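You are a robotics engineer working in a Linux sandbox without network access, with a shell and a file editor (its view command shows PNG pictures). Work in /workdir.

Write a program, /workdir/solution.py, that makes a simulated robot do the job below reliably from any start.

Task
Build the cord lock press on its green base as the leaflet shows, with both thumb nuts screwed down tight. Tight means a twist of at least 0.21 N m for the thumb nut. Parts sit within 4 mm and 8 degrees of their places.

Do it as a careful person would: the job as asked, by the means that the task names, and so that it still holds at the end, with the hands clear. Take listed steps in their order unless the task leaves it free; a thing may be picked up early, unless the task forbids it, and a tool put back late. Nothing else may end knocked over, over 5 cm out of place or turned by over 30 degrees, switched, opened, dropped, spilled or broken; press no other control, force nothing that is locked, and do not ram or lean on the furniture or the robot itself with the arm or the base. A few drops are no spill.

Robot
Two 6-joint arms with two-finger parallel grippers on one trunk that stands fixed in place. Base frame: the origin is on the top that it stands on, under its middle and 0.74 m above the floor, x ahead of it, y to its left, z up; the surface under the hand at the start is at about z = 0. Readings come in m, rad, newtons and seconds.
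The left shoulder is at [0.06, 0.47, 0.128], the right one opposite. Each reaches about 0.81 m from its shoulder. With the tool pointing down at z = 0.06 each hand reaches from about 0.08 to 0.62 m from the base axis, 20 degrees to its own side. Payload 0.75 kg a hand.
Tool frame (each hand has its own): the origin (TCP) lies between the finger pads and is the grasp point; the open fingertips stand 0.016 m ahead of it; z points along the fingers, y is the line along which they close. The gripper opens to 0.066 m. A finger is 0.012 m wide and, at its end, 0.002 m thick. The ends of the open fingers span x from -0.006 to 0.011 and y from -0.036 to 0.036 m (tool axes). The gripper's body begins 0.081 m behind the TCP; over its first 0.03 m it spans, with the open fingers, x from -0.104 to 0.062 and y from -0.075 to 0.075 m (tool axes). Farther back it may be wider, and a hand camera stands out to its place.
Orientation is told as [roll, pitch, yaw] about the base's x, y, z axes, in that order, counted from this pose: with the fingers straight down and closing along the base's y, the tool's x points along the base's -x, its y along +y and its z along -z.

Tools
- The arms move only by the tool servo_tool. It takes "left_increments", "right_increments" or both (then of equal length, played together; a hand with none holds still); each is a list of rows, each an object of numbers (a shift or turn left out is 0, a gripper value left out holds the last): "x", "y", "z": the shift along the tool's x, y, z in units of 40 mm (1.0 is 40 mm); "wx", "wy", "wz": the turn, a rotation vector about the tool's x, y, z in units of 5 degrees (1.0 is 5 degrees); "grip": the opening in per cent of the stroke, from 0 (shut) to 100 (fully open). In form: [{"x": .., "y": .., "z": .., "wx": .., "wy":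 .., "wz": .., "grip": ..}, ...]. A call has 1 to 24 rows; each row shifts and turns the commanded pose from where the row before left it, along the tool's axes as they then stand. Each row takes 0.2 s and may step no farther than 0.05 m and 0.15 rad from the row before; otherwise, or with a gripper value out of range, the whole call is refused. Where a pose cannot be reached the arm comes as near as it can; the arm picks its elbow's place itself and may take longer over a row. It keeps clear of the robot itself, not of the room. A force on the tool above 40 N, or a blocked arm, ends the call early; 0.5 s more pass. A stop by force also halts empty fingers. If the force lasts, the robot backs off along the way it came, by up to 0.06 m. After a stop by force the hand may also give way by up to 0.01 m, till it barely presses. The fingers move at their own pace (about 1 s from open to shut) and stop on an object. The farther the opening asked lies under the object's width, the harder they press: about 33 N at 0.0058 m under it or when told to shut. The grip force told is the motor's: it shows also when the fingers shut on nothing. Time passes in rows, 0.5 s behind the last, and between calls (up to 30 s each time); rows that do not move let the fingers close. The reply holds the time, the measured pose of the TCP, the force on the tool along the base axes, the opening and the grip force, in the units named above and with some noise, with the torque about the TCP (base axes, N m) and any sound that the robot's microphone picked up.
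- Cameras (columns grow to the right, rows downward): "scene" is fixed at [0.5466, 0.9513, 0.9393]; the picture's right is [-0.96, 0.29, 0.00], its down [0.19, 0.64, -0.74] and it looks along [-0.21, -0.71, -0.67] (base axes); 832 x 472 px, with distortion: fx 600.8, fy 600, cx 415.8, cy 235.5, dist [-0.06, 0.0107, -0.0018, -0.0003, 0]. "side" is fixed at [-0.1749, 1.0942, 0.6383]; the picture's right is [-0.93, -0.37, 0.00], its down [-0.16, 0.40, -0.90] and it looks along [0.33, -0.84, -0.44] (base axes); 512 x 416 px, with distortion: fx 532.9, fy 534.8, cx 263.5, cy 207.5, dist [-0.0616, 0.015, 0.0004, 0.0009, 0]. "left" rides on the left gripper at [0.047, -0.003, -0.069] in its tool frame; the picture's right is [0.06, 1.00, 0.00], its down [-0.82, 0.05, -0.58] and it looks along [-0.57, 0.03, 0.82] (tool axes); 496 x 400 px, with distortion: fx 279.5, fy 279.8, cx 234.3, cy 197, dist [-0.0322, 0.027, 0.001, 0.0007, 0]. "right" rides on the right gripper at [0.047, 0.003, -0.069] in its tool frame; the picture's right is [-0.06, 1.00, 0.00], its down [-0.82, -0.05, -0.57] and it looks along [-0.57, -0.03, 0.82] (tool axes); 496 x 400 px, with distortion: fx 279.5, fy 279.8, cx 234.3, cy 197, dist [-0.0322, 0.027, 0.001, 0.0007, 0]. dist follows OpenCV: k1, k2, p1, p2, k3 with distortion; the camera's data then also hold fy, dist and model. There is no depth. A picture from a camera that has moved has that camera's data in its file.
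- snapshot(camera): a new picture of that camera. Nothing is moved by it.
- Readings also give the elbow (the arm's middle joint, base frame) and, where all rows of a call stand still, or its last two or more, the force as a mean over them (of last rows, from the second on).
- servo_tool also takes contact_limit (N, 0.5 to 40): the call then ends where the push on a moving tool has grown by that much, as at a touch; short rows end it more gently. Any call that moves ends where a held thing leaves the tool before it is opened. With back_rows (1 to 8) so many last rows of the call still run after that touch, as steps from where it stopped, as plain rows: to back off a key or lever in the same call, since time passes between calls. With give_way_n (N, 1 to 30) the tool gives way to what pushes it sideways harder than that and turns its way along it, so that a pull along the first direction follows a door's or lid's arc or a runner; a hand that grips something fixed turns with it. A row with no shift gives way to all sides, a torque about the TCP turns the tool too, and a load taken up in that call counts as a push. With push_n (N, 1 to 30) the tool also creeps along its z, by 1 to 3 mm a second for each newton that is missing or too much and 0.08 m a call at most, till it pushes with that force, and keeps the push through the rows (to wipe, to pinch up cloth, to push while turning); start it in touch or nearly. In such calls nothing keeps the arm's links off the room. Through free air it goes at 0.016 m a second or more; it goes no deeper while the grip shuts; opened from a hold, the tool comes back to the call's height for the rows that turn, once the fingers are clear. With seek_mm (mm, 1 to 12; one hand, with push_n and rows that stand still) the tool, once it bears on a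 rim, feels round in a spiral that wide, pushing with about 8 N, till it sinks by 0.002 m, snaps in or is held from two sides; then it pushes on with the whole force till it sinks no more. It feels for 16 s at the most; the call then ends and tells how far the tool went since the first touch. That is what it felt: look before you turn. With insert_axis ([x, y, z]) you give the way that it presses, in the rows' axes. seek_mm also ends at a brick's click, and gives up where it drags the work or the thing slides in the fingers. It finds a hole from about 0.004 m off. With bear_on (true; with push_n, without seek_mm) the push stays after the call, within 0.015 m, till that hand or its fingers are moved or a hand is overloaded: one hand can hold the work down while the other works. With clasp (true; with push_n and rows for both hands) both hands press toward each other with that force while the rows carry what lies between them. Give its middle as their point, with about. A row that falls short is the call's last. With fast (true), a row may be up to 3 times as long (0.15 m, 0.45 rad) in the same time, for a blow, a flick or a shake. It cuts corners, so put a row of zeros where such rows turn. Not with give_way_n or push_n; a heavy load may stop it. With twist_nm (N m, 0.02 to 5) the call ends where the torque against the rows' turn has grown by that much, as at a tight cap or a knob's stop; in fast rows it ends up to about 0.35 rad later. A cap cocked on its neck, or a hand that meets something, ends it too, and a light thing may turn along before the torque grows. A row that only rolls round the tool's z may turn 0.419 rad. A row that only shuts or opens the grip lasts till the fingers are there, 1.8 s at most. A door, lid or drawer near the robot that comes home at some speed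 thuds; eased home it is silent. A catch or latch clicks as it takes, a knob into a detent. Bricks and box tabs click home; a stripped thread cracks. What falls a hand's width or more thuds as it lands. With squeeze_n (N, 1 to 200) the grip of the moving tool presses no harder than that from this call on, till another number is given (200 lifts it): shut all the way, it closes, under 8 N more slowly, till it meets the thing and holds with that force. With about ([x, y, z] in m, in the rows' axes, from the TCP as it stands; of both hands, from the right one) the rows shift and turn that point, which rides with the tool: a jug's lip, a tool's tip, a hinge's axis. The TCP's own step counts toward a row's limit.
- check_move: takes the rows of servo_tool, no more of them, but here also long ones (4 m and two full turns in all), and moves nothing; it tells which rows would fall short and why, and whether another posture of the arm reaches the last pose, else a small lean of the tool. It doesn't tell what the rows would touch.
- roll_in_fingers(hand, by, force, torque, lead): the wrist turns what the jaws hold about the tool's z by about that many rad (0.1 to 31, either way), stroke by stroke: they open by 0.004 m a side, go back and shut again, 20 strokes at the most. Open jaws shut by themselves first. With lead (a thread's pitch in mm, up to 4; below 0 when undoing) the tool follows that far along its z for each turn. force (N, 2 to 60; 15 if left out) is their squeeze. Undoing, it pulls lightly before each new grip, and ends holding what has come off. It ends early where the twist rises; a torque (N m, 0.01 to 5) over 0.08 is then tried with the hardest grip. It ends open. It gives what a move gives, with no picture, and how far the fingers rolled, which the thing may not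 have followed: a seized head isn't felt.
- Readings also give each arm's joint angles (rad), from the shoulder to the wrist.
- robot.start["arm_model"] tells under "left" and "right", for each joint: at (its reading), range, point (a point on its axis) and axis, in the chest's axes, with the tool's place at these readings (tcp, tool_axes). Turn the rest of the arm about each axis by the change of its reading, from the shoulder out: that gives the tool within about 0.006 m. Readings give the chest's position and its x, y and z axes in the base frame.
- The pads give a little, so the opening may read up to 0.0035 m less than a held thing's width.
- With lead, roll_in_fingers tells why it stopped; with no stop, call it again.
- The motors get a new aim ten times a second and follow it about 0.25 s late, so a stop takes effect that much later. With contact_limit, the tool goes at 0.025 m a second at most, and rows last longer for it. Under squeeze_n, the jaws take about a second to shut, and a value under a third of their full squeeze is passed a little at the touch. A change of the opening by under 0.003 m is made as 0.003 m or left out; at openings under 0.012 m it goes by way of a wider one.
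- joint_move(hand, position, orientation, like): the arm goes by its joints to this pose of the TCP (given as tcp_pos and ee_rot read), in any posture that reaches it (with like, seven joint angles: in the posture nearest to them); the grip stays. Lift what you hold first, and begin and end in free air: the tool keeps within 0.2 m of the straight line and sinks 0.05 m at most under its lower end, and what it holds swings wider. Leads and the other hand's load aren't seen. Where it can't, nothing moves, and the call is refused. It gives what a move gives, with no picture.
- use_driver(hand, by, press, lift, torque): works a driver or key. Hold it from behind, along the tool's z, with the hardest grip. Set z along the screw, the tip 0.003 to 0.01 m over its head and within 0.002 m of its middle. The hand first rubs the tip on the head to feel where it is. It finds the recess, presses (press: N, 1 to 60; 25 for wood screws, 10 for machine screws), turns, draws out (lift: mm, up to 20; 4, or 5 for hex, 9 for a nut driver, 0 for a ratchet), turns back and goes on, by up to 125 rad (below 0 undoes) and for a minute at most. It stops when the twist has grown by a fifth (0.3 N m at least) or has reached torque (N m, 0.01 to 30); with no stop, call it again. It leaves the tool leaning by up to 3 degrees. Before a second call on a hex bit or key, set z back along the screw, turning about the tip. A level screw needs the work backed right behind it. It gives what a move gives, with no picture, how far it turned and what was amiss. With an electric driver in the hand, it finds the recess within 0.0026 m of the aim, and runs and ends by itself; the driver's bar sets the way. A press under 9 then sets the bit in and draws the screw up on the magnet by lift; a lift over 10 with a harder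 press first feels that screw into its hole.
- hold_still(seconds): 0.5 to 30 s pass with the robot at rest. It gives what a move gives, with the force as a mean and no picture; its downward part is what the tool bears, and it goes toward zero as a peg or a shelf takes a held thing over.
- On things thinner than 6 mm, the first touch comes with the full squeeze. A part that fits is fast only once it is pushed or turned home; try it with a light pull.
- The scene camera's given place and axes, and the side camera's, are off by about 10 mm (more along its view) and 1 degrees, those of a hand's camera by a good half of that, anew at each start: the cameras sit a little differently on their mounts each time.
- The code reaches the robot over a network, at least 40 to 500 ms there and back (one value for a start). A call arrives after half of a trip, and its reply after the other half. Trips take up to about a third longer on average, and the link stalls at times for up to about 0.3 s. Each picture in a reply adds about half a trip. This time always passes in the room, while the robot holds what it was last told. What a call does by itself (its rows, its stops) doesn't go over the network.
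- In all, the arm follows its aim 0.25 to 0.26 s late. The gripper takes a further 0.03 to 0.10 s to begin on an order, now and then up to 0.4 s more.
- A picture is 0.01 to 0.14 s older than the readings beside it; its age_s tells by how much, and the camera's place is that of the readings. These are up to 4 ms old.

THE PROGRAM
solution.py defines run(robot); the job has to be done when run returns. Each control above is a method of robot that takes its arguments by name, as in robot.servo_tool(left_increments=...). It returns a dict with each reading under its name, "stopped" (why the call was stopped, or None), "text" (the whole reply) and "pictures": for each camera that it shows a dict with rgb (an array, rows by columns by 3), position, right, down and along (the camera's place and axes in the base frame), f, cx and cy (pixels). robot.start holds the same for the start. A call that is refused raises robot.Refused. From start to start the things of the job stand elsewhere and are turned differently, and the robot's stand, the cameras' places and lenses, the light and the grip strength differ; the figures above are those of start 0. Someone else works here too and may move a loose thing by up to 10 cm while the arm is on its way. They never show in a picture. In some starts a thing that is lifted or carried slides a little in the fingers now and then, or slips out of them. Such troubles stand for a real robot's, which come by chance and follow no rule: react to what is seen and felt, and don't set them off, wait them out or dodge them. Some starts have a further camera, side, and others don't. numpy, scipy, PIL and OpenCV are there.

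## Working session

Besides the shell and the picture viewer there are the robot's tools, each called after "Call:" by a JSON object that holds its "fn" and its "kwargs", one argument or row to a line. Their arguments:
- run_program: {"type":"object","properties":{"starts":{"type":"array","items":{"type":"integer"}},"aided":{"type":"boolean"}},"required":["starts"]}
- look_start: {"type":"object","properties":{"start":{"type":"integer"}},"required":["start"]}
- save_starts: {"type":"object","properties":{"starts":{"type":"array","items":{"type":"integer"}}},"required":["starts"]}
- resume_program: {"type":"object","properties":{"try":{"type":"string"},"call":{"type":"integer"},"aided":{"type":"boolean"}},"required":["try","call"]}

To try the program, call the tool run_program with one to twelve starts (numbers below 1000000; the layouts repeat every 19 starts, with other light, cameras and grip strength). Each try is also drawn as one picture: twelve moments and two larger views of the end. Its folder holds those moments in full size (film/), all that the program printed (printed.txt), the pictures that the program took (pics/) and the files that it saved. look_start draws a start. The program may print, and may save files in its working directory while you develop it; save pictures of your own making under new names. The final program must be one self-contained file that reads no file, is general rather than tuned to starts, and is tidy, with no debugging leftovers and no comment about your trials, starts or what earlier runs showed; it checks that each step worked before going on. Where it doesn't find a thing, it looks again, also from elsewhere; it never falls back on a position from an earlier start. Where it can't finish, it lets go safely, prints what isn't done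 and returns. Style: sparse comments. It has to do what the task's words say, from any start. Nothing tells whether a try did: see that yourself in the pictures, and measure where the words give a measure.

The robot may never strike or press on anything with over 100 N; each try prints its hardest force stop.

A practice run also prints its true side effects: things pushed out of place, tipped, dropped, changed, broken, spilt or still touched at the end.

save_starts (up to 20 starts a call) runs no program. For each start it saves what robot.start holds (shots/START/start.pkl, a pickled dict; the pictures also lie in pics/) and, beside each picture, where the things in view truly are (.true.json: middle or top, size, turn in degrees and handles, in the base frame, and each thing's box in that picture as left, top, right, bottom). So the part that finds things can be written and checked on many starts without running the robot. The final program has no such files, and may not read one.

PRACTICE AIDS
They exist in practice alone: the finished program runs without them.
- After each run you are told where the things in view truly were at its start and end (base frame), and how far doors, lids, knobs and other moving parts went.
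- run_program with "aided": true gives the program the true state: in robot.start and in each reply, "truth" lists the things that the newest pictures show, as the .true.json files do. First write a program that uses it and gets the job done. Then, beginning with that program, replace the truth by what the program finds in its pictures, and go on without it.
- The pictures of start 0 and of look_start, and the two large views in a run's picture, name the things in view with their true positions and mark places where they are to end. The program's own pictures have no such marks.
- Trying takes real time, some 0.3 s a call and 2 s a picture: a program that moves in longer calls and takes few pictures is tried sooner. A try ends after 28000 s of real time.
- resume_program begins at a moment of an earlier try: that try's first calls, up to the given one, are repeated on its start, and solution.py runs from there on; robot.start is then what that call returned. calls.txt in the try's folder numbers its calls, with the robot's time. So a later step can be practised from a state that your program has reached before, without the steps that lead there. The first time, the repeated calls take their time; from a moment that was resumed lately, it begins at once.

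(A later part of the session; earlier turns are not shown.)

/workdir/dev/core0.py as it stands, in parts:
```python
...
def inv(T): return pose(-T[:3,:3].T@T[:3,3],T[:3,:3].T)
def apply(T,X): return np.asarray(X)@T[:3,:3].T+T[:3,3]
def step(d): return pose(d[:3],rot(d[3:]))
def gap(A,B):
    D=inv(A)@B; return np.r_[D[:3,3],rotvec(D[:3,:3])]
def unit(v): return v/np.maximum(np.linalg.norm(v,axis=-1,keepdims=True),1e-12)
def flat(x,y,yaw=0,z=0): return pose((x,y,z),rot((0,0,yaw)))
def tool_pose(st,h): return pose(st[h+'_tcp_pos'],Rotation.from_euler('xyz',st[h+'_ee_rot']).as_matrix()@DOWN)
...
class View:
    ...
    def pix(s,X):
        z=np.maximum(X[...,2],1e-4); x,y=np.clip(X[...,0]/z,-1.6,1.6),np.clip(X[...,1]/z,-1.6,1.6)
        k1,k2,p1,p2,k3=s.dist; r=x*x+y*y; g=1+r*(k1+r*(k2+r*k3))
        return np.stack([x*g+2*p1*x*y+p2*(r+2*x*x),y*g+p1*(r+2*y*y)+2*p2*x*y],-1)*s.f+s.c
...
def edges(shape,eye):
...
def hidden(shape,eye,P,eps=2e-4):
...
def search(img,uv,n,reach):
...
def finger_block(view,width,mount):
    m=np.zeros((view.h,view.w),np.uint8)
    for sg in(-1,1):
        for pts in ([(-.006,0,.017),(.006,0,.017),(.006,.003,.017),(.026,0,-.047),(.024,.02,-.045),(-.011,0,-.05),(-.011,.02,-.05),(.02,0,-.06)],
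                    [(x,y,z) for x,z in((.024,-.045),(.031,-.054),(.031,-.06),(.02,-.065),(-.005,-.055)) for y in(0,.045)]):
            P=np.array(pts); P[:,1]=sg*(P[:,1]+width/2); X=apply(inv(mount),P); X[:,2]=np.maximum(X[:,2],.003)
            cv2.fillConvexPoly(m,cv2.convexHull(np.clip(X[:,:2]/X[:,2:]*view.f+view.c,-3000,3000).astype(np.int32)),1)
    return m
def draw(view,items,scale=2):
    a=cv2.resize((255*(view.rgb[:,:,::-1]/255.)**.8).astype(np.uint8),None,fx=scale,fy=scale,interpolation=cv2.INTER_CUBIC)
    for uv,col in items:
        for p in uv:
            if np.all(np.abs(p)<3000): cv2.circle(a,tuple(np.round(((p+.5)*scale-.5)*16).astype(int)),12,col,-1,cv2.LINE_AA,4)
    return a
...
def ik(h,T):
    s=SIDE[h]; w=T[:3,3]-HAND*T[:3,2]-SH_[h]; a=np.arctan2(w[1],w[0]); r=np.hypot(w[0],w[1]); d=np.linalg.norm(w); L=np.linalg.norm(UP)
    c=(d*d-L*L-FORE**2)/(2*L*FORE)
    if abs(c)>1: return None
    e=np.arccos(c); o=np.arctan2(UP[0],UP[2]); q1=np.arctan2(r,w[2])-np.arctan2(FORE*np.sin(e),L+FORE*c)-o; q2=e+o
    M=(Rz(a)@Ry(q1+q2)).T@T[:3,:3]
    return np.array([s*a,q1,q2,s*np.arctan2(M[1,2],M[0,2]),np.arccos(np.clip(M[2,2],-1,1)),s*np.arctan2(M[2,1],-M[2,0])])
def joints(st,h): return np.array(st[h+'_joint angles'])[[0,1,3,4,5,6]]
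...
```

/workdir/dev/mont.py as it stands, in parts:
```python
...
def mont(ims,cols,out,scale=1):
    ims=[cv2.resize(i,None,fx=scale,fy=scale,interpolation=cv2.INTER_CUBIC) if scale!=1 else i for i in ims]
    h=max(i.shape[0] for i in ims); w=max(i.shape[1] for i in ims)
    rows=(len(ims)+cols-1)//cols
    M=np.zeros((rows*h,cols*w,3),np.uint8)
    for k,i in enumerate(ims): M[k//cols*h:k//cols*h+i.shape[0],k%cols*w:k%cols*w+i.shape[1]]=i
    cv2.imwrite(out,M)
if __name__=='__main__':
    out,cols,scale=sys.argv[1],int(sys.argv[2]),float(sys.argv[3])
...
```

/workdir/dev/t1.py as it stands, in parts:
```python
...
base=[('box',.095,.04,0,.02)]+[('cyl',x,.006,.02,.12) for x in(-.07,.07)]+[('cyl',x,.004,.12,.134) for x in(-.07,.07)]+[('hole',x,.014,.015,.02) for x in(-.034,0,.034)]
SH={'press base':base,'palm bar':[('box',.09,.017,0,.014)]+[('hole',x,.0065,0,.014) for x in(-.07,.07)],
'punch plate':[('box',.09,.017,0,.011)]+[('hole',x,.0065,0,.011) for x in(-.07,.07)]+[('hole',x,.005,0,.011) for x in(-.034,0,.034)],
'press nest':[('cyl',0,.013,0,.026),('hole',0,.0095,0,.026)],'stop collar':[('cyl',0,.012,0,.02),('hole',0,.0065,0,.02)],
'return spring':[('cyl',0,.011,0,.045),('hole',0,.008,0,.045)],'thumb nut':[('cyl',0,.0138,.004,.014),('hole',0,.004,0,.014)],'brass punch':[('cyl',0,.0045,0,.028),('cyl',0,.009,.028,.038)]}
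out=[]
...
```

```bash
cd /workdir/dev; cat > t3.py <<'E'
from core0 import *
import sys
np.set_printoptions(precision=1,suppress=True,linewidth=170,formatter={'float':lambda x:'%6.1f'%x})
for run in ['004_start0']:
    d=pickle.load(open(f'/workdir/runs/{run}/rec.pkl','rb'))
    pq=None
    for l in d['log']:
        if l['tag'] in('step','hold') or (l['tag']=='cal' and 'right_increments' in l['kw'] ):
            h='right'; C=l['cmd'][h]; M=tool_pose(l['r'],h); qc=ik(h,C); q=joints(l['r'],h)
            if pq is None: pq=qc
            print(l['tag'],'%.1f'%l['r']['clock'],(M[:3,3]-C[:3,3])*1e3,'dq',np.clip((qc-pq)*1e3,-99,99),'err',(q-qc)*1e3,'F',np.array(l['r'][h+'_contact_force']))
            pq=qc
E
python3 t3.py | cut -c1-170
```

```text
cal 81.2 [  -0.8   -4.3   -8.9] dq [   0.0    0.0    0.0    0.0    0.0    0.0] err [  -1.6    4.1   24.9   -1.6   -0.4    3.6] F [  -3.0   -8.3   -3.2]
cal 82.9 [  -3.0   -0.3   -8.2] dq [ -99.0   37.6  -99.0  -32.6   99.0  -99.0] err [   4.2   10.5   13.4    2.0    2.5    8.3] F [  -4.2   -8.2   -4.7]
cal 86.4 [   1.1    0.0   -9.3] dq [  85.5   -7.8   99.0   -3.2  -99.0   99.0] err [  -0.3   18.3    4.4    0.2    0.7    0.1] F [   2.1    5.4    1.0]
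cal 88.7 [   1.8    3.4  -10.3] dq [  99.0  -99.0   99.0    3.2   99.0  -99.0] err [  -3.2   26.3    1.7    2.0   -3.6   10.0] F [   2.3    6.7    2.1]
cal 90.4 [  -0.8    0.4   -8.8] dq [ -99.0   -6.7  -10.0   32.7  -87.0  -99.0] err [   1.7   18.0    6.7    0.3    6.4    5.1] F [  -2.8   -4.3   -3.9]
cal 92.1 [  -0.3   -0.1   -7.8] dq [ -99.0   99.0  -99.0   99.0  -49.1  -99.0] err [   1.6   13.3    4.5   -5.2    4.5    7.6] F [  -5.4   -3.9   -3.1]
cal 95.0 [  -0.8   -2.3   -9.2] dq [  99.0   99.0  -99.0  -99.0   71.3   99.0] err [  -3.2    6.7   20.0    5.6   -3.8   -3.9] F [  -3.6   -7.6   -3.1]
cal 96.7 [   1.5    2.3  -13.5] dq [  99.0  -99.0   99.0  -99.0  -26.8   99.0] err [  -2.8   26.4    4.4    3.4   -1.0   -6.8] F [   3.7    6.4    3.4]
cal 100.2 [  -0.1    0.4   -4.6] dq [ -99.0  -99.0   99.0   99.0  -99.0  -99.0] err [   3.0   13.1    1.3   -4.9    0.4    5.2] F [   3.9    3.2    1.9]
cal 102.3 [  -0.7   -1.4   -9.1] dq [  99.0   99.0  -99.0  -99.0   99.0  -51.9] err [  -3.3    6.6   21.5    2.8   -6.4    3.1] F [  -3.9   -6.3   -3.8]
cal 104.0 [  -0.6   -1.4  -10.9] dq [  94.2   99.0  -99.0   -7.1  -70.2   99.0] err [   0.5   13.4   10.8   -0.1    2.7   -4.0] F [  -3.7   -9.7   -3.6]
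cal 105.8 [  -0.1    1.5  -12.5] dq [ -99.0  -99.0   99.0   99.0  -99.0  -99.0] err [   6.3   25.7    5.2   -7.9   -4.9    9.4] F [   4.0    5.9    0.9]
cal 108.7 [  -0.3   -1.1  -11.4] dq [  99.0  -99.0   73.2  -99.0  -89.0   99.0] err [   0.5   16.9   14.0   -0.4    1.1    0.6] F [   0.0   -1.3   -4.0]
cal 111.0 [   1.8   -1.1  -10.6] dq [  99.0   99.0  -99.0   27.6   99.0  -99.0] err [  -4.2   13.4   13.1    3.0   -4.1    0.6] F [  -2.7  -11.9   -3.0]
cal 113.3 [   1.5    0.5  -14.9] dq [ -99.0  -99.0   99.0   10.2  -99.0   99.0] err [  -0.8   32.8    0.7   -3.2    2.7   -4.1] F [   4.6    6.3    0.6]
cal 115.4 [  -0.0   -0.8  -13.6] dq [  91.3   -1.0  -99.0  -43.7   99.0   99.0] err [  -1.1   20.9   13.6    0.6    3.7   -1.4] F [  -0.9   -2.4   -2.5]
cal 117.3 [   0.6   -0.7   -8.6] dq [  99.0  -99.0   99.0  -83.6  -99.0  -99.0] err [  -3.7   16.4    7.4    4.2    4.1   -1.2] F [   3.1    6.4    2.6]
cal 119.8 [  -1.7   -2.1   -7.2] dq [ -99.0   92.5  -99.0   99.0   99.0  -99.0] err [   0.7    7.9   12.8    0.5    3.6    2.8] F [  -2.1   -1.7   -2.3]
cal 122.9 [  -3.4    1.8   -8.9] dq [ -99.0   99.0  -99.0  -81.5   99.0   99.0] err [   8.9    5.3   21.8   -2.0   -4.7   -2.7] F [  -6.7  -10.3   -5.3]
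cal 125.7 [  -0.9   -0.8   -6.7] dq [  99.0  -18.6   99.0   -0.0  -99.0  -99.0] err [   0.9    9.9    4.5    2.0    7.0    9.1] F [  -0.7   -4.2   -0.1]
cal 127.6 [  -2.9    1.5  -17.3] dq [ -67.5  -99.0   99.0  -53.7  -99.0   99.0] err [   5.4   30.2    1.8    1.7    9.3   -3.4] F [   3.4    8.2    1.2]
cal 130.1 [  -2.7   -1.2   -7.9] dq [ -99.0   68.1  -99.0  -13.9   99.0   99.0] err [   1.7    9.1   12.2    2.7    7.0   -5.5] F [  -4.5   -8.2   -3.7]
cal 133.2 [   0.6    2.7  -11.6] dq [ -99.0  -99.0   99.0   99.0  -99.0  -99.0] err [   2.8   26.9    1.6    0.1    3.7    7.0] F [   6.1    5.6    1.9]
cal 135.9 [  -0.5   -1.3   -2.2] dq [  99.0  -50.7   99.0  -99.0  -99.0   99.0] err [  -4.7    2.7    2.5    7.9    2.8   -6.3] F [  -0.3   -0.6    2.3]
cal 137.8 [  -1.4   -3.9   -8.8] dq [ -99.0   99.0  -99.0   99.0   99.0  -99.0] err [  -0.1    1.8   23.5   -2.2    1.7    1.6] F [  -3.8   -9.0   -2.9]
cal 139.8 [   1.5    3.3  -12.3] dq [  99.0  -99.0   99.0   45.4   76.7  -99.0] err [  -0.9   35.0  -11.1   -0.6   11.0    5.8] F [   2.6    8.7    3.5]
step 147.4 [  -2.1    0.2  -14.5] dq [ -99.0  -99.0   99.0  -25.9  -99.0   99.0] err [   4.0   25.4    9.4   -2.7    2.5    2.3] F [   1.8    4.1   -0.9]
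step 148.2 [  -3.1    0.2  -14.4] dq [  -2.1    1.8   -2.4    0.7    0.6   -2.3] err [   6.1   23.7   11.8   -3.4    1.9    4.6] F [   1.8    3.6    0.2]
step 149.0 [  -3.2   -0.4  -14.2] dq [  -2.1    1.8   -2.4    0.7    0.6   -2.3] err [   6.2   21.9   14.2   -2.1    1.3    3.9] F [   1.8    2.6   -0.6]
step 149.7 [  -2.5   -1.4  -14.1] dq [  -2.1    1.8   -2.4    0.7    0.6   -2.3] err [   5.4   18.1   16.5   -2.7    0.7    2.2] F [  -0.9   -0.3   -1.8]
step 150.7 [  -2.9   -1.7  -14.0] dq [  -2.1    1.8   -2.4    0.7    0.6   -2.3] err [   3.5   16.4   16.9   -1.4    0.1    1.5] F [  -0.6   -0.8   -1.0]
step 151.4 [  -3.5   -2.1  -13.8] dq [  -2.1    1.8   -2.4    0.7    0.6   -2.3] err [   4.6   14.6   19.3   -2.1    0.5    1.8] F [  -2.1   -3.2   -2.4]
step 152.2 [  -4.0   -2.0  -13.2] dq [  -2.1    1.8   -2.4    0.7    0.6   -2.3] err [   6.7   12.8   19.7   -2.8   -0.2    4.1] F [  -1.7   -2.2   -2.3]
step 153.0 [  -3.4   -2.0  -11.6] dq [  -2.1    1.8   -2.4    0.7    0.6   -2.3] err [   4.8   11.0   17.2   -2.5    1.2    2.3] F [  -4.1   -3.3   -2.9]
step 153.8 [  -1.9   -2.2  -11.5] dq [   2.1   -1.8    2.4   -0.7   -0.6    2.3] err [   0.7   12.8   14.7   -1.8    1.8   -0.9] F [  -1.9   -1.7   -0.5]
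step 154.5 [  -0.9   -2.2  -11.4] dq [   2.1   -1.8    2.4   -0.7   -0.6    2.3] err [  -1.4   14.6   12.3   -1.1    2.5   -3.2] F [  -0.7   -0.8   -1.7]
step 155.3 [   0.1   -2.2  -11.4] dq [   2.1   -1.8    2.4   -0.7   -0.6    2.3] err [  -3.5   16.4    9.9   -0.4    3.1   -5.5] F [   0.7    1.0   -1.2]
step 156.1 [   0.9   -2.1  -11.3] dq [   2.1   -1.8    2.4   -0.7   -0.6    2.3] err [  -3.6   18.1    7.5    0.3    3.7   -4.8] F [   1.5    0.7   -0.3]
step 156.9 [   0.6   -1.3  -11.3] dq [   2.1   -1.8    2.4   -0.7   -0.6    2.3] err [  -1.8   19.9    5.2    0.9    4.3   -5.1] F [   1.8    2.6    0.2]
step 157.7 [   1.4   -1.2  -11.3] dq [   2.1   -1.8    2.4   -0.7   -0.6    2.3] err [  -3.9   21.7    2.8    1.6    4.9   -5.4] F [   3.2    4.7    0.5]
step 158.4 [   1.2   -0.8  -11.9] dq [   2.1   -1.8    2.4   -0.7   -0.6    2.3] err [  -3.0   23.4    4.4    1.3    3.5   -6.7] F [   3.6    4.1    1.5]
step 159.2 [   0.5   -0.9  -13.7] dq [   2.1   -1.7    2.3   -0.7   -0.6    2.3] err [  -3.1   25.2    5.1    2.0    3.1   -5.0] F [   4.0    5.4    0.5]
step 160.0 [   1.1   -0.8  -13.7] dq [   2.1   -1.7    2.3   -0.7   -0.6    2.3] err [  -3.3   26.9    4.8    2.7    3.7   -5.3] F [   3.8    5.1    0.3]
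step 160.8 [   1.3   -1.1  -13.6] dq [   2.1   -1.7    2.3   -0.7   -0.6    2.3] err [  -4.4   24.6    4.5    1.4    4.3   -7.7] F [   4.5    6.4    1.1]
step 161.6 [   0.5   -1.3  -13.6] dq [   2.1   -1.7    2.3   -0.7   -0.6    2.3] err [  -2.6   25.4    7.2    2.1    4.9   -5.0] F [   5.4    6.1    1.4]
step 162.6 [   0.8   -1.3  -13.5] dq [   2.2   -1.7    2.3   -0.7   -0.6    2.3] err [  -2.7   25.1    4.9    0.8    5.4   -6.3] F [   4.2    5.9    0.2]
step 163.3 [  -1.5   -1.2  -13.5] dq [  -4.3    3.4   -4.6    1.4    1.1   -4.7] err [   1.6   21.6    9.5   -0.6    4.3    0.3] F [   3.3    3.9    0.2]
step 164.1 [  -3.4   -1.3  -13.4] dq [  -4.3    3.5   -4.6    1.4    1.2   -4.7] err [   5.9   18.2   14.1   -2.0    3.1    2.0] F [   0.1    0.7   -2.2]
step 164.9 [  -4.0   -1.8  -13.0] dq [  -4.3    3.5   -4.7    1.4    1.2   -4.6] err [   6.1   14.7   18.8   -3.4    2.9    2.6] F [  -2.2   -2.7   -2.7]
step 165.7 [  -3.9   -2.7  -12.1] dq [   1.3    2.8   -3.8   -0.4    1.0    1.4] err [   4.8   11.8   18.6   -3.0    4.0    1.2] F [  -3.3   -3.1   -2.2]
step 166.5 [  -3.3   -2.4   -9.4] dq [   1.3    2.8   -3.8   -0.4    1.0    1.4] err [   3.5    9.0   15.4   -2.5    5.0   -0.2] F [  -3.4   -5.1   -1.6]
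step 167.3 [  -3.2   -3.3   -9.3] dq [   1.3    2.8   -3.8   -0.4    1.0    1.4] err [   2.2    6.2   18.3   -2.1    4.0   -1.6] F [  -1.6   -4.6   -1.2]
step 168.1 [  -2.4   -3.5   -9.1] dq [   1.3    2.8   -3.8   -0.4    1.0    1.4] err [   0.9    5.3   18.1   -1.7    3.0   -3.1] F [  -4.0   -5.4   -1.6]
step 168.9 [  -2.3   -4.3   -9.6] dq [   1.3    2.8   -3.9   -0.4    1.0    1.4] err [  -0.4    3.5   22.0   -1.3    2.0   -4.5] F [  -2.9   -5.2   -2.1]
step 169.7 [  -1.7   -4.0   -9.1] dq [   1.3    2.9   -3.9   -0.4    1.0    1.4] err [  -1.7    4.6   18.8   -0.9    0.9   -5.9] F [  -3.2   -6.0   -1.8]
step 170.4 [  -1.9   -4.4   -9.6] dq [   1.3    2.9   -3.9   -0.4    1.0    1.4] err [  -3.0    4.8   20.7   -0.4   -0.1   -3.3] F [  -3.1   -5.7   -1.6]
step 171.2 [  -1.5   -3.8   -9.2] dq [   1.3    2.9   -3.9   -0.4    1.0    1.4] err [  -2.3    5.9   17.6   -0.0    1.9   -4.6] F [  -2.4   -5.8   -1.7]
step 172.0 [  -1.5   -2.6   -9.3] dq [  -1.3   -2.9    3.9    0.4   -1.0   -1.4] err [  -1.0    8.8   13.7   -0.4    2.9   -2.3] F [  -0.7   -1.6    0.0]
step 172.8 [  -1.4   -1.5   -9.3] dq [  -1.3   -2.9    3.9    0.4   -1.0   -1.4] err [   0.3   13.6    9.8   -0.9    2.9   -0.9] F [   1.3    1.1    1.2]
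step 173.6 [  -1.4   -0.4   -9.3] dq [  -1.3   -2.9    3.9    0.4   -1.0   -1.4] err [   1.6   14.5    6.0   -1.3    4.0    0.5] F [   0.8    2.5    0.7]
step 174.3 [  -1.4    0.5   -9.4] dq [  -1.3   -2.8    3.9    0.4   -1.0   -1.4] err [   2.9   17.3    2.1   -1.7    5.0    1.9] F [   2.7    4.1    1.2]
step 175.1 [  -1.4    1.4   -9.4] dq [  -1.3   -2.8    3.8    0.4   -1.0   -1.4] err [   4.2   20.2   -1.7   -2.1    6.0    3.4] F [   1.9    4.6    1.7]
step 175.9 [  -1.9    1.3  -11.1] dq [  -1.3   -2.8    3.8    0.4   -1.0   -1.4] err [   5.5   23.0    0.4   -2.5    7.0    3.8] F [   1.5    6.2    1.9]
step 176.7 [  -2.1    1.4  -12.9] dq [  -1.3   -2.8    3.8    0.4   -1.0   -1.4] err [   6.8   25.8    1.6   -3.0    6.0    3.2] F [   3.8    6.5    0.2]
step 177.4 [  -2.0    1.8  -13.1] dq [  -1.3   -2.8    3.8    0.4   -1.0   -1.4] err [   6.1   26.7    0.8   -3.4    4.9    4.6] F [   3.9    7.6    0.8]
step 178.2 [  -2.3    2.2  -12.6] dq [  -1.3   -2.8    3.8    0.4   -1.0   -1.4] err [   7.4   27.5   -1.0   -3.8    5.9    4.1] F [   4.0    6.9    0.2]
step 179.0 [  -2.4    1.4  -12.6] dq [  -1.3   -2.8    3.8    0.4   -1.0   -1.4] err [   6.8   25.3    0.2   -2.2    6.8    4.5] F [   3.5    6.7    1.0]
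step 179.8 [  -2.5    1.4  -12.5] dq [  -1.3   -2.8    3.8    0.4   -0.9   -1.5] err [   7.1   26.1    0.5   -2.7    7.8    4.0] F [   3.5    7.6    1.9]
step 180.6 [  -2.5    1.4  -13.8] dq [  -1.3   -2.8    3.7    0.4   -0.9   -1.5] err [   8.4   27.9    3.7   -3.1    5.7    3.4] F [   3.2    6.3    0.7]
step 181.4 [  -2.5   -0.7  -13.8] dq [   2.7    5.6   -7.5   -0.9    1.9    2.9] err [   3.8   20.3   11.2   -2.2    3.8    0.5] F [   2.6    4.0    0.5]
step 182.2 [  -2.8   -3.3  -13.7] dq [   2.7    5.6   -7.6   -0.9    1.9    2.9] err [   1.1   14.7   18.8   -1.4    4.9   -2.4] F [  -1.3   -2.0   -2.4]
step 182.9 [  -1.8   -3.4  -10.0] dq [   2.6    5.7   -7.6   -0.9    2.0    2.9] err [  -1.5    9.0   15.4   -0.5    5.0   -5.2] F [  -2.8   -4.5   -2.2]
step 183.7 [  -1.7   -3.2  -10.8] dq [  -0.0   -0.4   -2.8   -0.0    3.2    0.0] err [  -1.5    9.4   18.3   -0.5    1.8   -5.2] F [  -1.8   -5.0   -3.3]
step 184.5 [  -1.6   -3.6  -10.9] dq [   0.0   -0.4   -2.8   -0.0    3.2    0.0] err [  -1.5    9.8   16.1   -0.5    3.5   -5.2] F [  -1.8   -4.2   -2.3]
step 185.3 [  -1.9   -3.3  -10.8] dq [   0.0   -0.4   -2.9   -0.0    3.2    0.0] err [   0.5   10.1   16.0   -0.5    4.3   -5.2] F [  -1.2   -4.7   -2.1]
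step 186.0 [  -1.5   -3.2  -10.5] dq [  -0.0   -0.4   -2.9   -0.0    3.2    0.0] err [   0.5   10.5   14.8   -0.5    4.1   -5.2] F [  -1.7   -4.8   -3.1]
step 186.8 [  -1.5   -3.1  -11.4] dq [   0.0   -0.3   -2.9   -0.0    3.2    0.0] err [   0.5   12.8   17.7   -0.5    0.8   -5.2] F [  -1.8   -4.3   -2.1]
step 187.6 [  -1.3   -2.8  -11.2] dq [   0.0   -0.3   -2.9   -0.0    3.2    0.0] err [   0.5   13.2   15.6   -0.5    2.6   -5.2] F [  -1.5   -4.0   -2.1]
step 188.4 [  -1.3   -2.9  -11.1] dq [  -0.0   -0.3   -2.9   -0.0    3.2    0.0] err [   0.5   13.5   14.5   -0.5    3.4   -5.2] F [  -1.7   -4.1   -2.5]
step 189.2 [  -1.3   -2.6  -10.9] dq [   0.0   -0.3   -2.9   -0.0    3.2    0.0] err [   0.5   13.8   14.5   -0.5    3.1   -5.2] F [  -2.4   -4.4   -2.2]
step 189.9 [  -1.2   -2.5   -9.8] dq [   0.0    0.3    2.9    0.0   -3.2   -0.0] err [   0.5   13.5   11.5   -0.5    6.4   -5.2] F [  -0.4   -0.4   -1.1]
step 190.7 [  -0.9   -2.1   -8.7] dq [   0.0    0.3    2.9    0.0   -3.2   -0.0] err [   0.5   13.2    8.6   -0.5    8.6   -3.2] F [   1.2   -0.3   -0.3]
step 191.5 [  -0.7   -1.6   -7.6] dq [   0.0    0.3    2.9    0.0   -3.2   -0.0] err [   0.5   12.8    5.7   -0.5    7.8   -3.2] F [   0.8    1.1    0.2]
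step 192.3 [  -0.1   -0.7   -6.5] dq [  -0.0    0.3    2.9    0.0   -3.2   -0.0] err [   0.5   12.5    2.8   -0.5    6.1   -3.2] F [   1.6    2.1    2.3]
step 193.1 [  -0.6   -1.2   -6.9] dq [   0.0    0.4    2.9    0.0   -3.2   -0.0] err [   0.5   12.1    3.0   -0.5    5.3   -3.2] F [   1.5    2.3    1.6]
step 193.8 [  -0.5   -1.3   -6.4] dq [  -0.0    0.4    2.9    0.0   -3.2   -0.0] err [   0.5   11.8    4.1   -0.5    7.5   -3.2] F [   3.1    2.2    2.5]
step 194.6 [  -0.5   -1.2   -5.8] dq [   0.0    0.4    2.8    0.0   -3.2   -0.0] err [   0.5   11.4    1.3   -0.5    6.8   -3.2] F [   0.6    2.6    2.1]
step 195.4 [  -0.5   -1.1   -5.5] dq [   0.0    0.4    2.8    0.0   -3.2   -0.0] err [   0.5   11.0    1.4   -0.5    7.0   -3.2] F [   0.9    2.6    2.3]
step 196.2 [  -0.5   -1.2   -5.1] dq [   0.0    0.4    2.8    0.0   -3.2   -0.0] err [   0.5   10.6    0.6   -0.5    8.2   -3.2] F [   1.7    2.3    3.0]
step 197.0 [  -0.5   -1.2   -5.7] dq [  -0.0    0.4    2.8    0.0   -3.2   -0.0] err [   0.5   10.2    2.8   -0.5    6.4   -3.2] F [   0.9    1.3    1.9]
step 197.8 [  -0.6   -1.1   -5.3] dq [   0.0    0.4    2.8    0.0   -3.2   -0.0] err [   0.5    9.8    2.0   -0.5    5.6   -3.2] F [   1.0    0.9    2.1]
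step 198.6 [  -0.4   -1.0   -5.2] dq [   0.0    0.4    2.8    0.0   -3.2   -0.0] err [   0.5    9.4    3.2   -0.5    5.8   -3.2] F [   1.1    0.5    2.8]
step 199.4 [  -0.9   -1.6   -7.3] dq [   0.0   -0.8   -5.6   -0.0    6.4    0.0] err [   0.5   10.2    8.8   -0.5    2.4   -3.2] F [   0.9   -0.5    0.3]
step 200.1 [  -1.4   -2.6   -9.6] dq [   0.0   -0.8   -5.6   -0.0    6.4    0.0] err [   0.5   11.0   14.4   -0.5    1.0   -3.2] F [  -0.7   -3.0   -1.0]
step 200.9 [  -2.0   -3.2  -11.8] dq [   0.0   -0.8   -5.7   -0.0    6.4    0.0] err [   0.5   11.8   18.1   -0.5    1.5   -3.2] F [  -1.7   -3.6   -2.4]
hold 202.5 [  -1.9   -3.1  -11.5] dq [   0.0    0.0    0.0    0.0    0.0    0.0] err [   0.5   11.8   18.1   -0.5    1.5   -3.2] F [  -1.4   -4.6   -1.7]
hold 204.1 [  -1.9   -2.9  -11.2] dq [   0.0    0.0    0.0    0.0    0.0    0.0] err [   0.5   11.8   16.1   -0.5    1.5   -3.2] F [  -1.1   -3.3   -1.4]
hold 205.6 [  -1.8   -2.7  -11.0] dq [   0.0    0.0    0.0    0.0    0.0    0.0] err [   0.5   11.8   16.1   -0.5    1.5   -3.2] F [  -1.7   -3.0   -1.3]
hold 207.2 [  -1.8   -2.6  -10.8] dq [   0.0    0.0    0.0    0.0    0.0    0.0] err [   0.5   11.8   14.1   -0.5    1.5   -3.2] F [  -1.4   -2.5   -1.5]
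```

```bash
cd /workdir/dev; cat > ba0.py <<'E'
from core0 import *
import sys
from scipy.optimize import least_squares
G0=dict(bt=.02,px=.07,pr=.006,sh=.12,tr=.004,top=.134,kx=.034,kr=.014,kd=.005,barh=.0065,plz0=.001,plh=.0065,plk=.005,ni=.0095,no=.013,ci=.0065,co=.012,so=.011,sz=.045,uo=.0138,ui=.004,uz=.004,hs=.0045,hh=.028,ho=.009,bw=.04,bl=.095,plt=.011,bart=.014)
def shapes(g):
    return {'press base':[('box',g['bl'],g['bw'],0,g['bt'])]+[('cyl',x*g['px'],g['pr'],g['bt'],g['sh']) for x in(-1,1)]+[('cyl',x*g['px'],g['tr'],g['sh'],g['top']) for x in(-1,1)]+[('hole',x*g['kx'],g['kr'],g['bt']-g['kd'],g['bt']) for x in(-1,0,1)],
'palm bar':[('box',.09,.017,0,g['bart'])]+[('hole',x*g['px'],g['barh'],0,g['bart']) for x in(-1,1)],
'punch plate':[('box',.09,.017,g['plz0'],g['plt'])]+[('hole',x*g['px'],g['plh'],g['plz0'],g['plt']) for x in(-1,1)]+[('hole',x*g['kx'],g['plk'],g['plz0'],g['plt']) for x in(-1,0,1)],
'press nest':[('cyl',0,g['no'],0,.026),('hole',0,g['ni'],0,.026)],'stop collar':[('cyl',0,g['co'],0,.02),('hole',0,g['ci'],0,.02)],
'return spring':[('cyl',0,g['so'],0,g['sz'])],'thumb nut':[('cyl',0,g['uo'],g['uz'],.014),('hole',0,g['ui'],g['uz'],.014)],'brass punch':[('cyl',0,g['hs'],0,g['hh']),('cyl',0,g['ho'],g['hh'],.038)]}
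def chroma(v):
    a=cv2.GaussianBlur(v.img,(0,0),.8)+4; L=np.log(a); u,w,l=L[...,0]-L[...,1],L[...,1]-L[...,2],L.mean(2)
    m=(np.abs(u-.05)<.2)&(np.abs(w-.03)<.2)&(l>np.log(60))
    return u-np.median(u[m]),w-np.median(w[m]),l-np.median(l[m])
def member(v):
    u,w,l=chroma(v); f=lambda m:cv2.GaussianBlur(m.astype(np.float32),(0,0),1)*100
    return {'press base':f((u<-.15)&(w>.05)),'return spring':f((u>.6)&(w<.25)),'thumb nut':f((w>.5)&(u>.05)),'brass punch':f((w>.5)&(u>.05)),'palm bar':f((u>.25)&(u<.7)&(w>.1)&(w<.5)),'stop collar':f(l<-.9)}
def look(v,name,SH,objs,k,reach,mem=None):
    T=inv(v.T)@objs[k][1]; eye=inv(T)[:3,3]; sh=SH[name]
    P,D,G=edges(sh,eye); ok=~hidden(sh,eye,P); X=apply(T,P); uv=v.pix(X)
    ok&=(X[:,2]>.02)&(uv[:,0]>4)&(uv[:,0]<v.w-5)&(uv[:,1]>4)&(uv[:,1]<v.h-5)
    if not ok.any(): return None
    ok[ok]=v.block[uv[ok,1].astype(int),uv[ok,0].astype(int)]==0
    for j,(n2,T2) in enumerate(objs):
        if j!=k and np.linalg.norm(T2[:3,3]-objs[k][1][:3,3])<.25:
            M=inv(T2)@objs[k][1]; ok&=~hidden(SH[n2],apply(M,eye),apply(M,P),-.0008)
    if name=='return spring' or name=='thumb nut' and 0: ok&=(G=='0s')|(G=='0hi')|(G=='0lo')
    idx=np.nonzero(ok)[0]
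    if len(idx)<5: return None
    P,D,X,uv=P[idx],D[idx],X[idx],uv[idx]
    side=unit(np.cross(D,P-eye)); n=v.pix(apply(T,P+side*1e-4))-uv; t=unit(v.pix(apply(T,P+D*1e-4))-uv); n=unit(n-t*(n*t).sum(1,keepdims=True))
    if mem is not None:
        solid=[s for s in sh if s[0]!='hole']
        if name=='press base': solid=solid[:1]
        cov=[hidden(solid,eye,eye+(P+sg*side*.001-eye)*3,0) for sg in(-1,1)]
        keep=cov[0]!=cov[1]
        if keep.sum()<3: return None
        idx,uv,n,t=idx[keep],uv[keep],n[keep],t[keep]
        off,st=search(mem[...,None],uv,n,reach)
        st=st*(st>8)
    else: off,st=search(v.img,uv,n,reach)
    keep=st>2.5
    if keep.sum()<3: return None
    return idx[keep],(uv+off[:,None]*n)[keep],n[keep],np.minimum(st[keep]/10,1)
def resid(v,Tc,To,sh,ob):
    T=inv(Tc)@To; P=edges(sh,inv(T)[:3,3])[0][ob[0]]
    return ((v.pix(apply(T,P))-ob[1])*ob[2]).sum(1)
def jpose(v,To,P,ob):
    X=apply(inv(v.T)@To,P); r=((v.pix(X)-ob[1])*ob[2]).sum(1)
    g=np.stack([((v.pix(X+np.eye(3)[i]*1e-5)-ob[1])*ob[2]).sum(1)-r for i in range(3)],1)/1e-5
    return r,g,X
def fit_cam(v,SH,objs,stages,mem):
    for reach,col in stages:
        obs=[]
        for k,(n,T) in enumerate(objs):
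            if col and n not in mem: continue
            ob=look(v,n,SH,objs,k,reach,mem[n] if col else None)
            if ob: obs.append((k,ob,edges(SH[n],(inv(T)@v.T)[:3,3])[0][ob[0]]))
        if not obs: return []
        for it in range(4):
            H=np.diag(1/np.array([.01]*3+[.05]*3)**2); b=H@gap(v.T,v.told)
            for k,ob,P in obs:
                r,g,X=jpose(v,objs[k][1],P,ob); J=-np.c_[g,np.cross(X,g)]; s=reach/3; w=ob[3]/(1+(r/s)**2)/s**2*.3
                H+=J.T@(J*w[:,None]); b-=J.T@(w*r)
            v.T=v.T@step(np.linalg.solve(H,b))
    return obs
def load(run):
    d=pickle.load(open(f'/workdir/runs/{run}/rec.pkl','rb')); objs={}
    for sh in d['shots']:
        for t in sh['truth']:
            if t['name'] in shapes(G0): objs.setdefault((t['name'],*t['centre']),(t['name'],flat(*t['centre'][:2],np.radians(t['yaw']))))
    V=[]
    for sh in d['shots']:
        if sh['tag']!='cal': continue
        v=View(sh['pic']); v.h_=sh['cam']; v.sh=sh
        v.mount=inv(tool_pose(sh['state'],v.h_))@v.told
        a=v.img.max(2)<62; fb=cv2.dilate(finger_block(v,.066,v.mount),np.ones((45,45),np.uint8))
        v.block=cv2.dilate(cv2.morphologyEx(((v.img.max(2)<np.median(v.img.max(2)[:150])*.5)&(fb>0)&(v.img[...,1]<v.img[...,0]+4)).astype(np.uint8),cv2.MORPH_OPEN,np.ones((5,5),np.uint8)),np.ones((9,9),np.uint8))
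        V.append(v)
    return V,list(objs.values())
if __name__=='__main__':
    from mont import mont
    runs=sys.argv[1:]; g=dict(G0); data=[load(r) for r in runs]
    for V,objs in data:
        for v in V: fit_cam(v,shapes(g),objs,[(30,1),(20,1),(10,1),(5,1),(3,0),(2,0)],member(v))
    keys=list(g)
    for rnd in range(5):
        SH=shapes(g); nP=len(keys)+sum(3*len(o) for V,o in data); H=np.zeros((nP,nP)); b=np.zeros(nP); o0=len(keys); back=[]
        H[np.arange(o0),np.arange(o0)]+=[1/(.0002 if k in('bl','bw') else .005)**2 for k in keys]; b[:o0]+=np.diag(H)[:o0]*np.array([G0[k]-g[k] for k in keys])
        for V,objs in data:
            i=np.arange(o0,o0+3*len(objs)); H[i,i]+=np.tile([1/.0004**2,1/.0004**2,1/.01**2],len(objs))
            for v in V:
                obs=fit_cam(v,SH,objs,[(3 if rnd<2 else 2,0)],None); v.obs=obs; A=np.zeros((nP+6,nP+6)); a=np.zeros(nP+6); rr=[]
                for k,ob,P in obs:
                    n,To=objs[k]; r,gg,X=jpose(v,To,P,ob); J=np.zeros((len(r),nP+6)); J[:,nP:]=-np.c_[gg,np.cross(X,gg)]
                    go=gg@(inv(v.T)@To)[:3,:3]; J[:,o0+3*k:o0+3*k+3]=np.c_[go[:,:2],np.cross(P,go)[:,2]]
                    for j,key in enumerate(keys):
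                        s2=shapes({**g,key:g[key]+1e-5})[n]
                        if s2!=SH[n]: J[:,j]=(resid(v,v.T,To,s2,ob)-r)/1e-5
                    w=ob[3]/(1+(r/.6)**2)/.6**2; A+=J.T@(J*w[:,None]); a-=J.T@(w*r); rr+=list(r)
                v.rms=np.median(np.abs(rr)) if rr else 9; v.Hc=A[nP:,nP:].copy()
                if v.rms>.55: continue
                K=np.linalg.solve(A[nP:,nP:]+np.eye(6),np.c_[A[nP:,:nP],a[nP:]]); H+=A[:nP,:nP]-A[:nP,nP:]@K[:,:-1]; b+=a[:nP]-A[:nP,nP:]@K[:,-1]; back.append((v,K))
            o0+=3*len(objs)
        x=np.linalg.solve(H,b); o0=len(keys)
        for j,k in enumerate(keys): g[k]+=x[j]
        for V,objs in data:
            for k in range(len(objs)): objs[k]=(objs[k][0],objs[k][1]@flat(*x[o0+3*k:o0+3*k+3]))
            o0+=3*len(objs)
        for v,K in back: v.T=v.T@step(K[:,-1]-K[:,:-1]@x)
        print(rnd,len(back),{k:round(float(x)*1e3,2) for k,x in g.items()},np.median([v.rms for V,o in data for v in V]))
    pickle.dump([[dict(h=v.h_,T=v.T,told=v.told,rms=v.rms,H=v.Hc,state=v.sh['state'],cmd=v.sh['cmd']) for v in V] for V,o in data],open('poses.pkl','wb'))
    V,objs=data[-1]
    mont([draw(v,[(v.pix(apply(inv(v.T)@objs[k][1],P)),(0,255,255)) for k,ob,P in v.obs],1.3) for v in V[2::9]],3,'v.png')
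E
time python3 ba0.py 004_start0 004_start3 004_start8
```

```text
0 76 {'bt': 20.48, 'px': 70.71, 'pr': 5.9, 'sh': 120.36, 'tr': 3.92, 'top': 134.1, 'kx': 34.69, 'kr': 13.94, 'kd': 5.04, 'barh': 6.27, 'plz0': 0.44, 'plh': 6.54, 'plk': 5.26, 'ni': 9.57, 'no': 12.91, 'ci': 6.49, 'co': 11.8, 'so': 10.62, 'sz': 44.1, 'uo': 13.62, 'ui': 4.09, 'uz': 3.95, 'hs': 4.35, 'hh': 27.98, 'ho': 8.83, 'bw': 40.08, 'bl': 95.04, 'plt': 10.73, 'bart': 13.54} 0.552271049399764
1 139 {'bt': 20.71, 'px': 71.31, 'pr': 5.83, 'sh': 120.41, 'tr': 3.79, 'top': 133.93, 'kx': 35.2, 'kr': 13.89, 'kd': 5.19, 'barh': 6.21, 'plz0': -0.05, 'plh': 6.7, 'plk': 5.5, 'ni': 9.58, 'no': 12.89, 'ci': 6.53, 'co': 11.75, 'so': 10.47, 'sz': 43.48, 'uo': 13.53, 'ui': 4.15, 'uz': 3.92, 'hs': 4.27, 'hh': 27.85, 'ho': 8.73, 'bw': 40.05, 'bl': 94.99, 'plt': 10.56, 'bart': 13.29} 0.4310728824029135
2 152 {'bt': 20.95, 'px': 71.71, 'pr': 5.82, 'sh': 120.6, 'tr': 3.71, 'top': 133.98, 'kx': 35.53, 'kr': 13.9, 'kd': 5.83, 'barh': 6.25, 'plz0': -0.33, 'plh': 6.82, 'plk': 5.65, 'ni': 9.56, 'no': 12.9, 'ci': 6.51, 'co': 11.73, 'so': 10.43, 'sz': 43.14, 'uo': 13.51, 'ui': 4.2, 'uz': 4.03, 'hs': 4.22, 'hh': 27.79, 'ho': 8.69, 'bw': 40.04, 'bl': 95.02, 'plt': 10.54, 'bart': 13.26} 0.3457354469375128
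3 153 {'bt': 21.07, 'px': 71.94, 'pr': 5.82, 'sh': 120.71, 'tr': 3.67, 'top': 133.95, 'kx': 35.74, 'kr': 13.89, 'kd': 6.35, 'barh': 6.3, 'plz0': -0.46, 'plh': 6.89, 'plk': 5.73, 'ni': 9.52, 'no': 12.88, 'ci': 6.5, 'co': 11.73, 'so': 10.41, 'sz': 42.9, 'uo': 13.5, 'ui': 4.22, 'uz': 4.13, 'hs': 4.2, 'hh': 27.76, 'ho': 8.68, 'bw': 40.03, 'bl': 94.99, 'plt': 10.55, 'bart': 13.25} 0.30438517428747086
4 154 {'bt': 21.13, 'px': 72.05, 'pr': 5.83, 'sh': 120.8, 'tr': 3.66, 'top': 133.9, 'kx': 35.87, 'kr': 13.88, 'kd': 6.61, 'barh': 6.32, 'plz0': -0.5, 'plh': 6.93, 'plk': 5.77, 'ni': 9.45, 'no': 12.85, 'ci': 6.49, 'co': 11.72, 'so': 10.41, 'sz': 42.73, 'uo': 13.49, 'ui': 4.23, 'uz': 4.22, 'hs': 4.18, 'hh': 27.75, 'ho': 8.66, 'bw': 40.02, 'bl': 94.96, 'plt': 10.56, 'bart': 13.24} 0.2844847766528134
real	1m43.622s
user	2m47.610s
sys	0m0.902s
```

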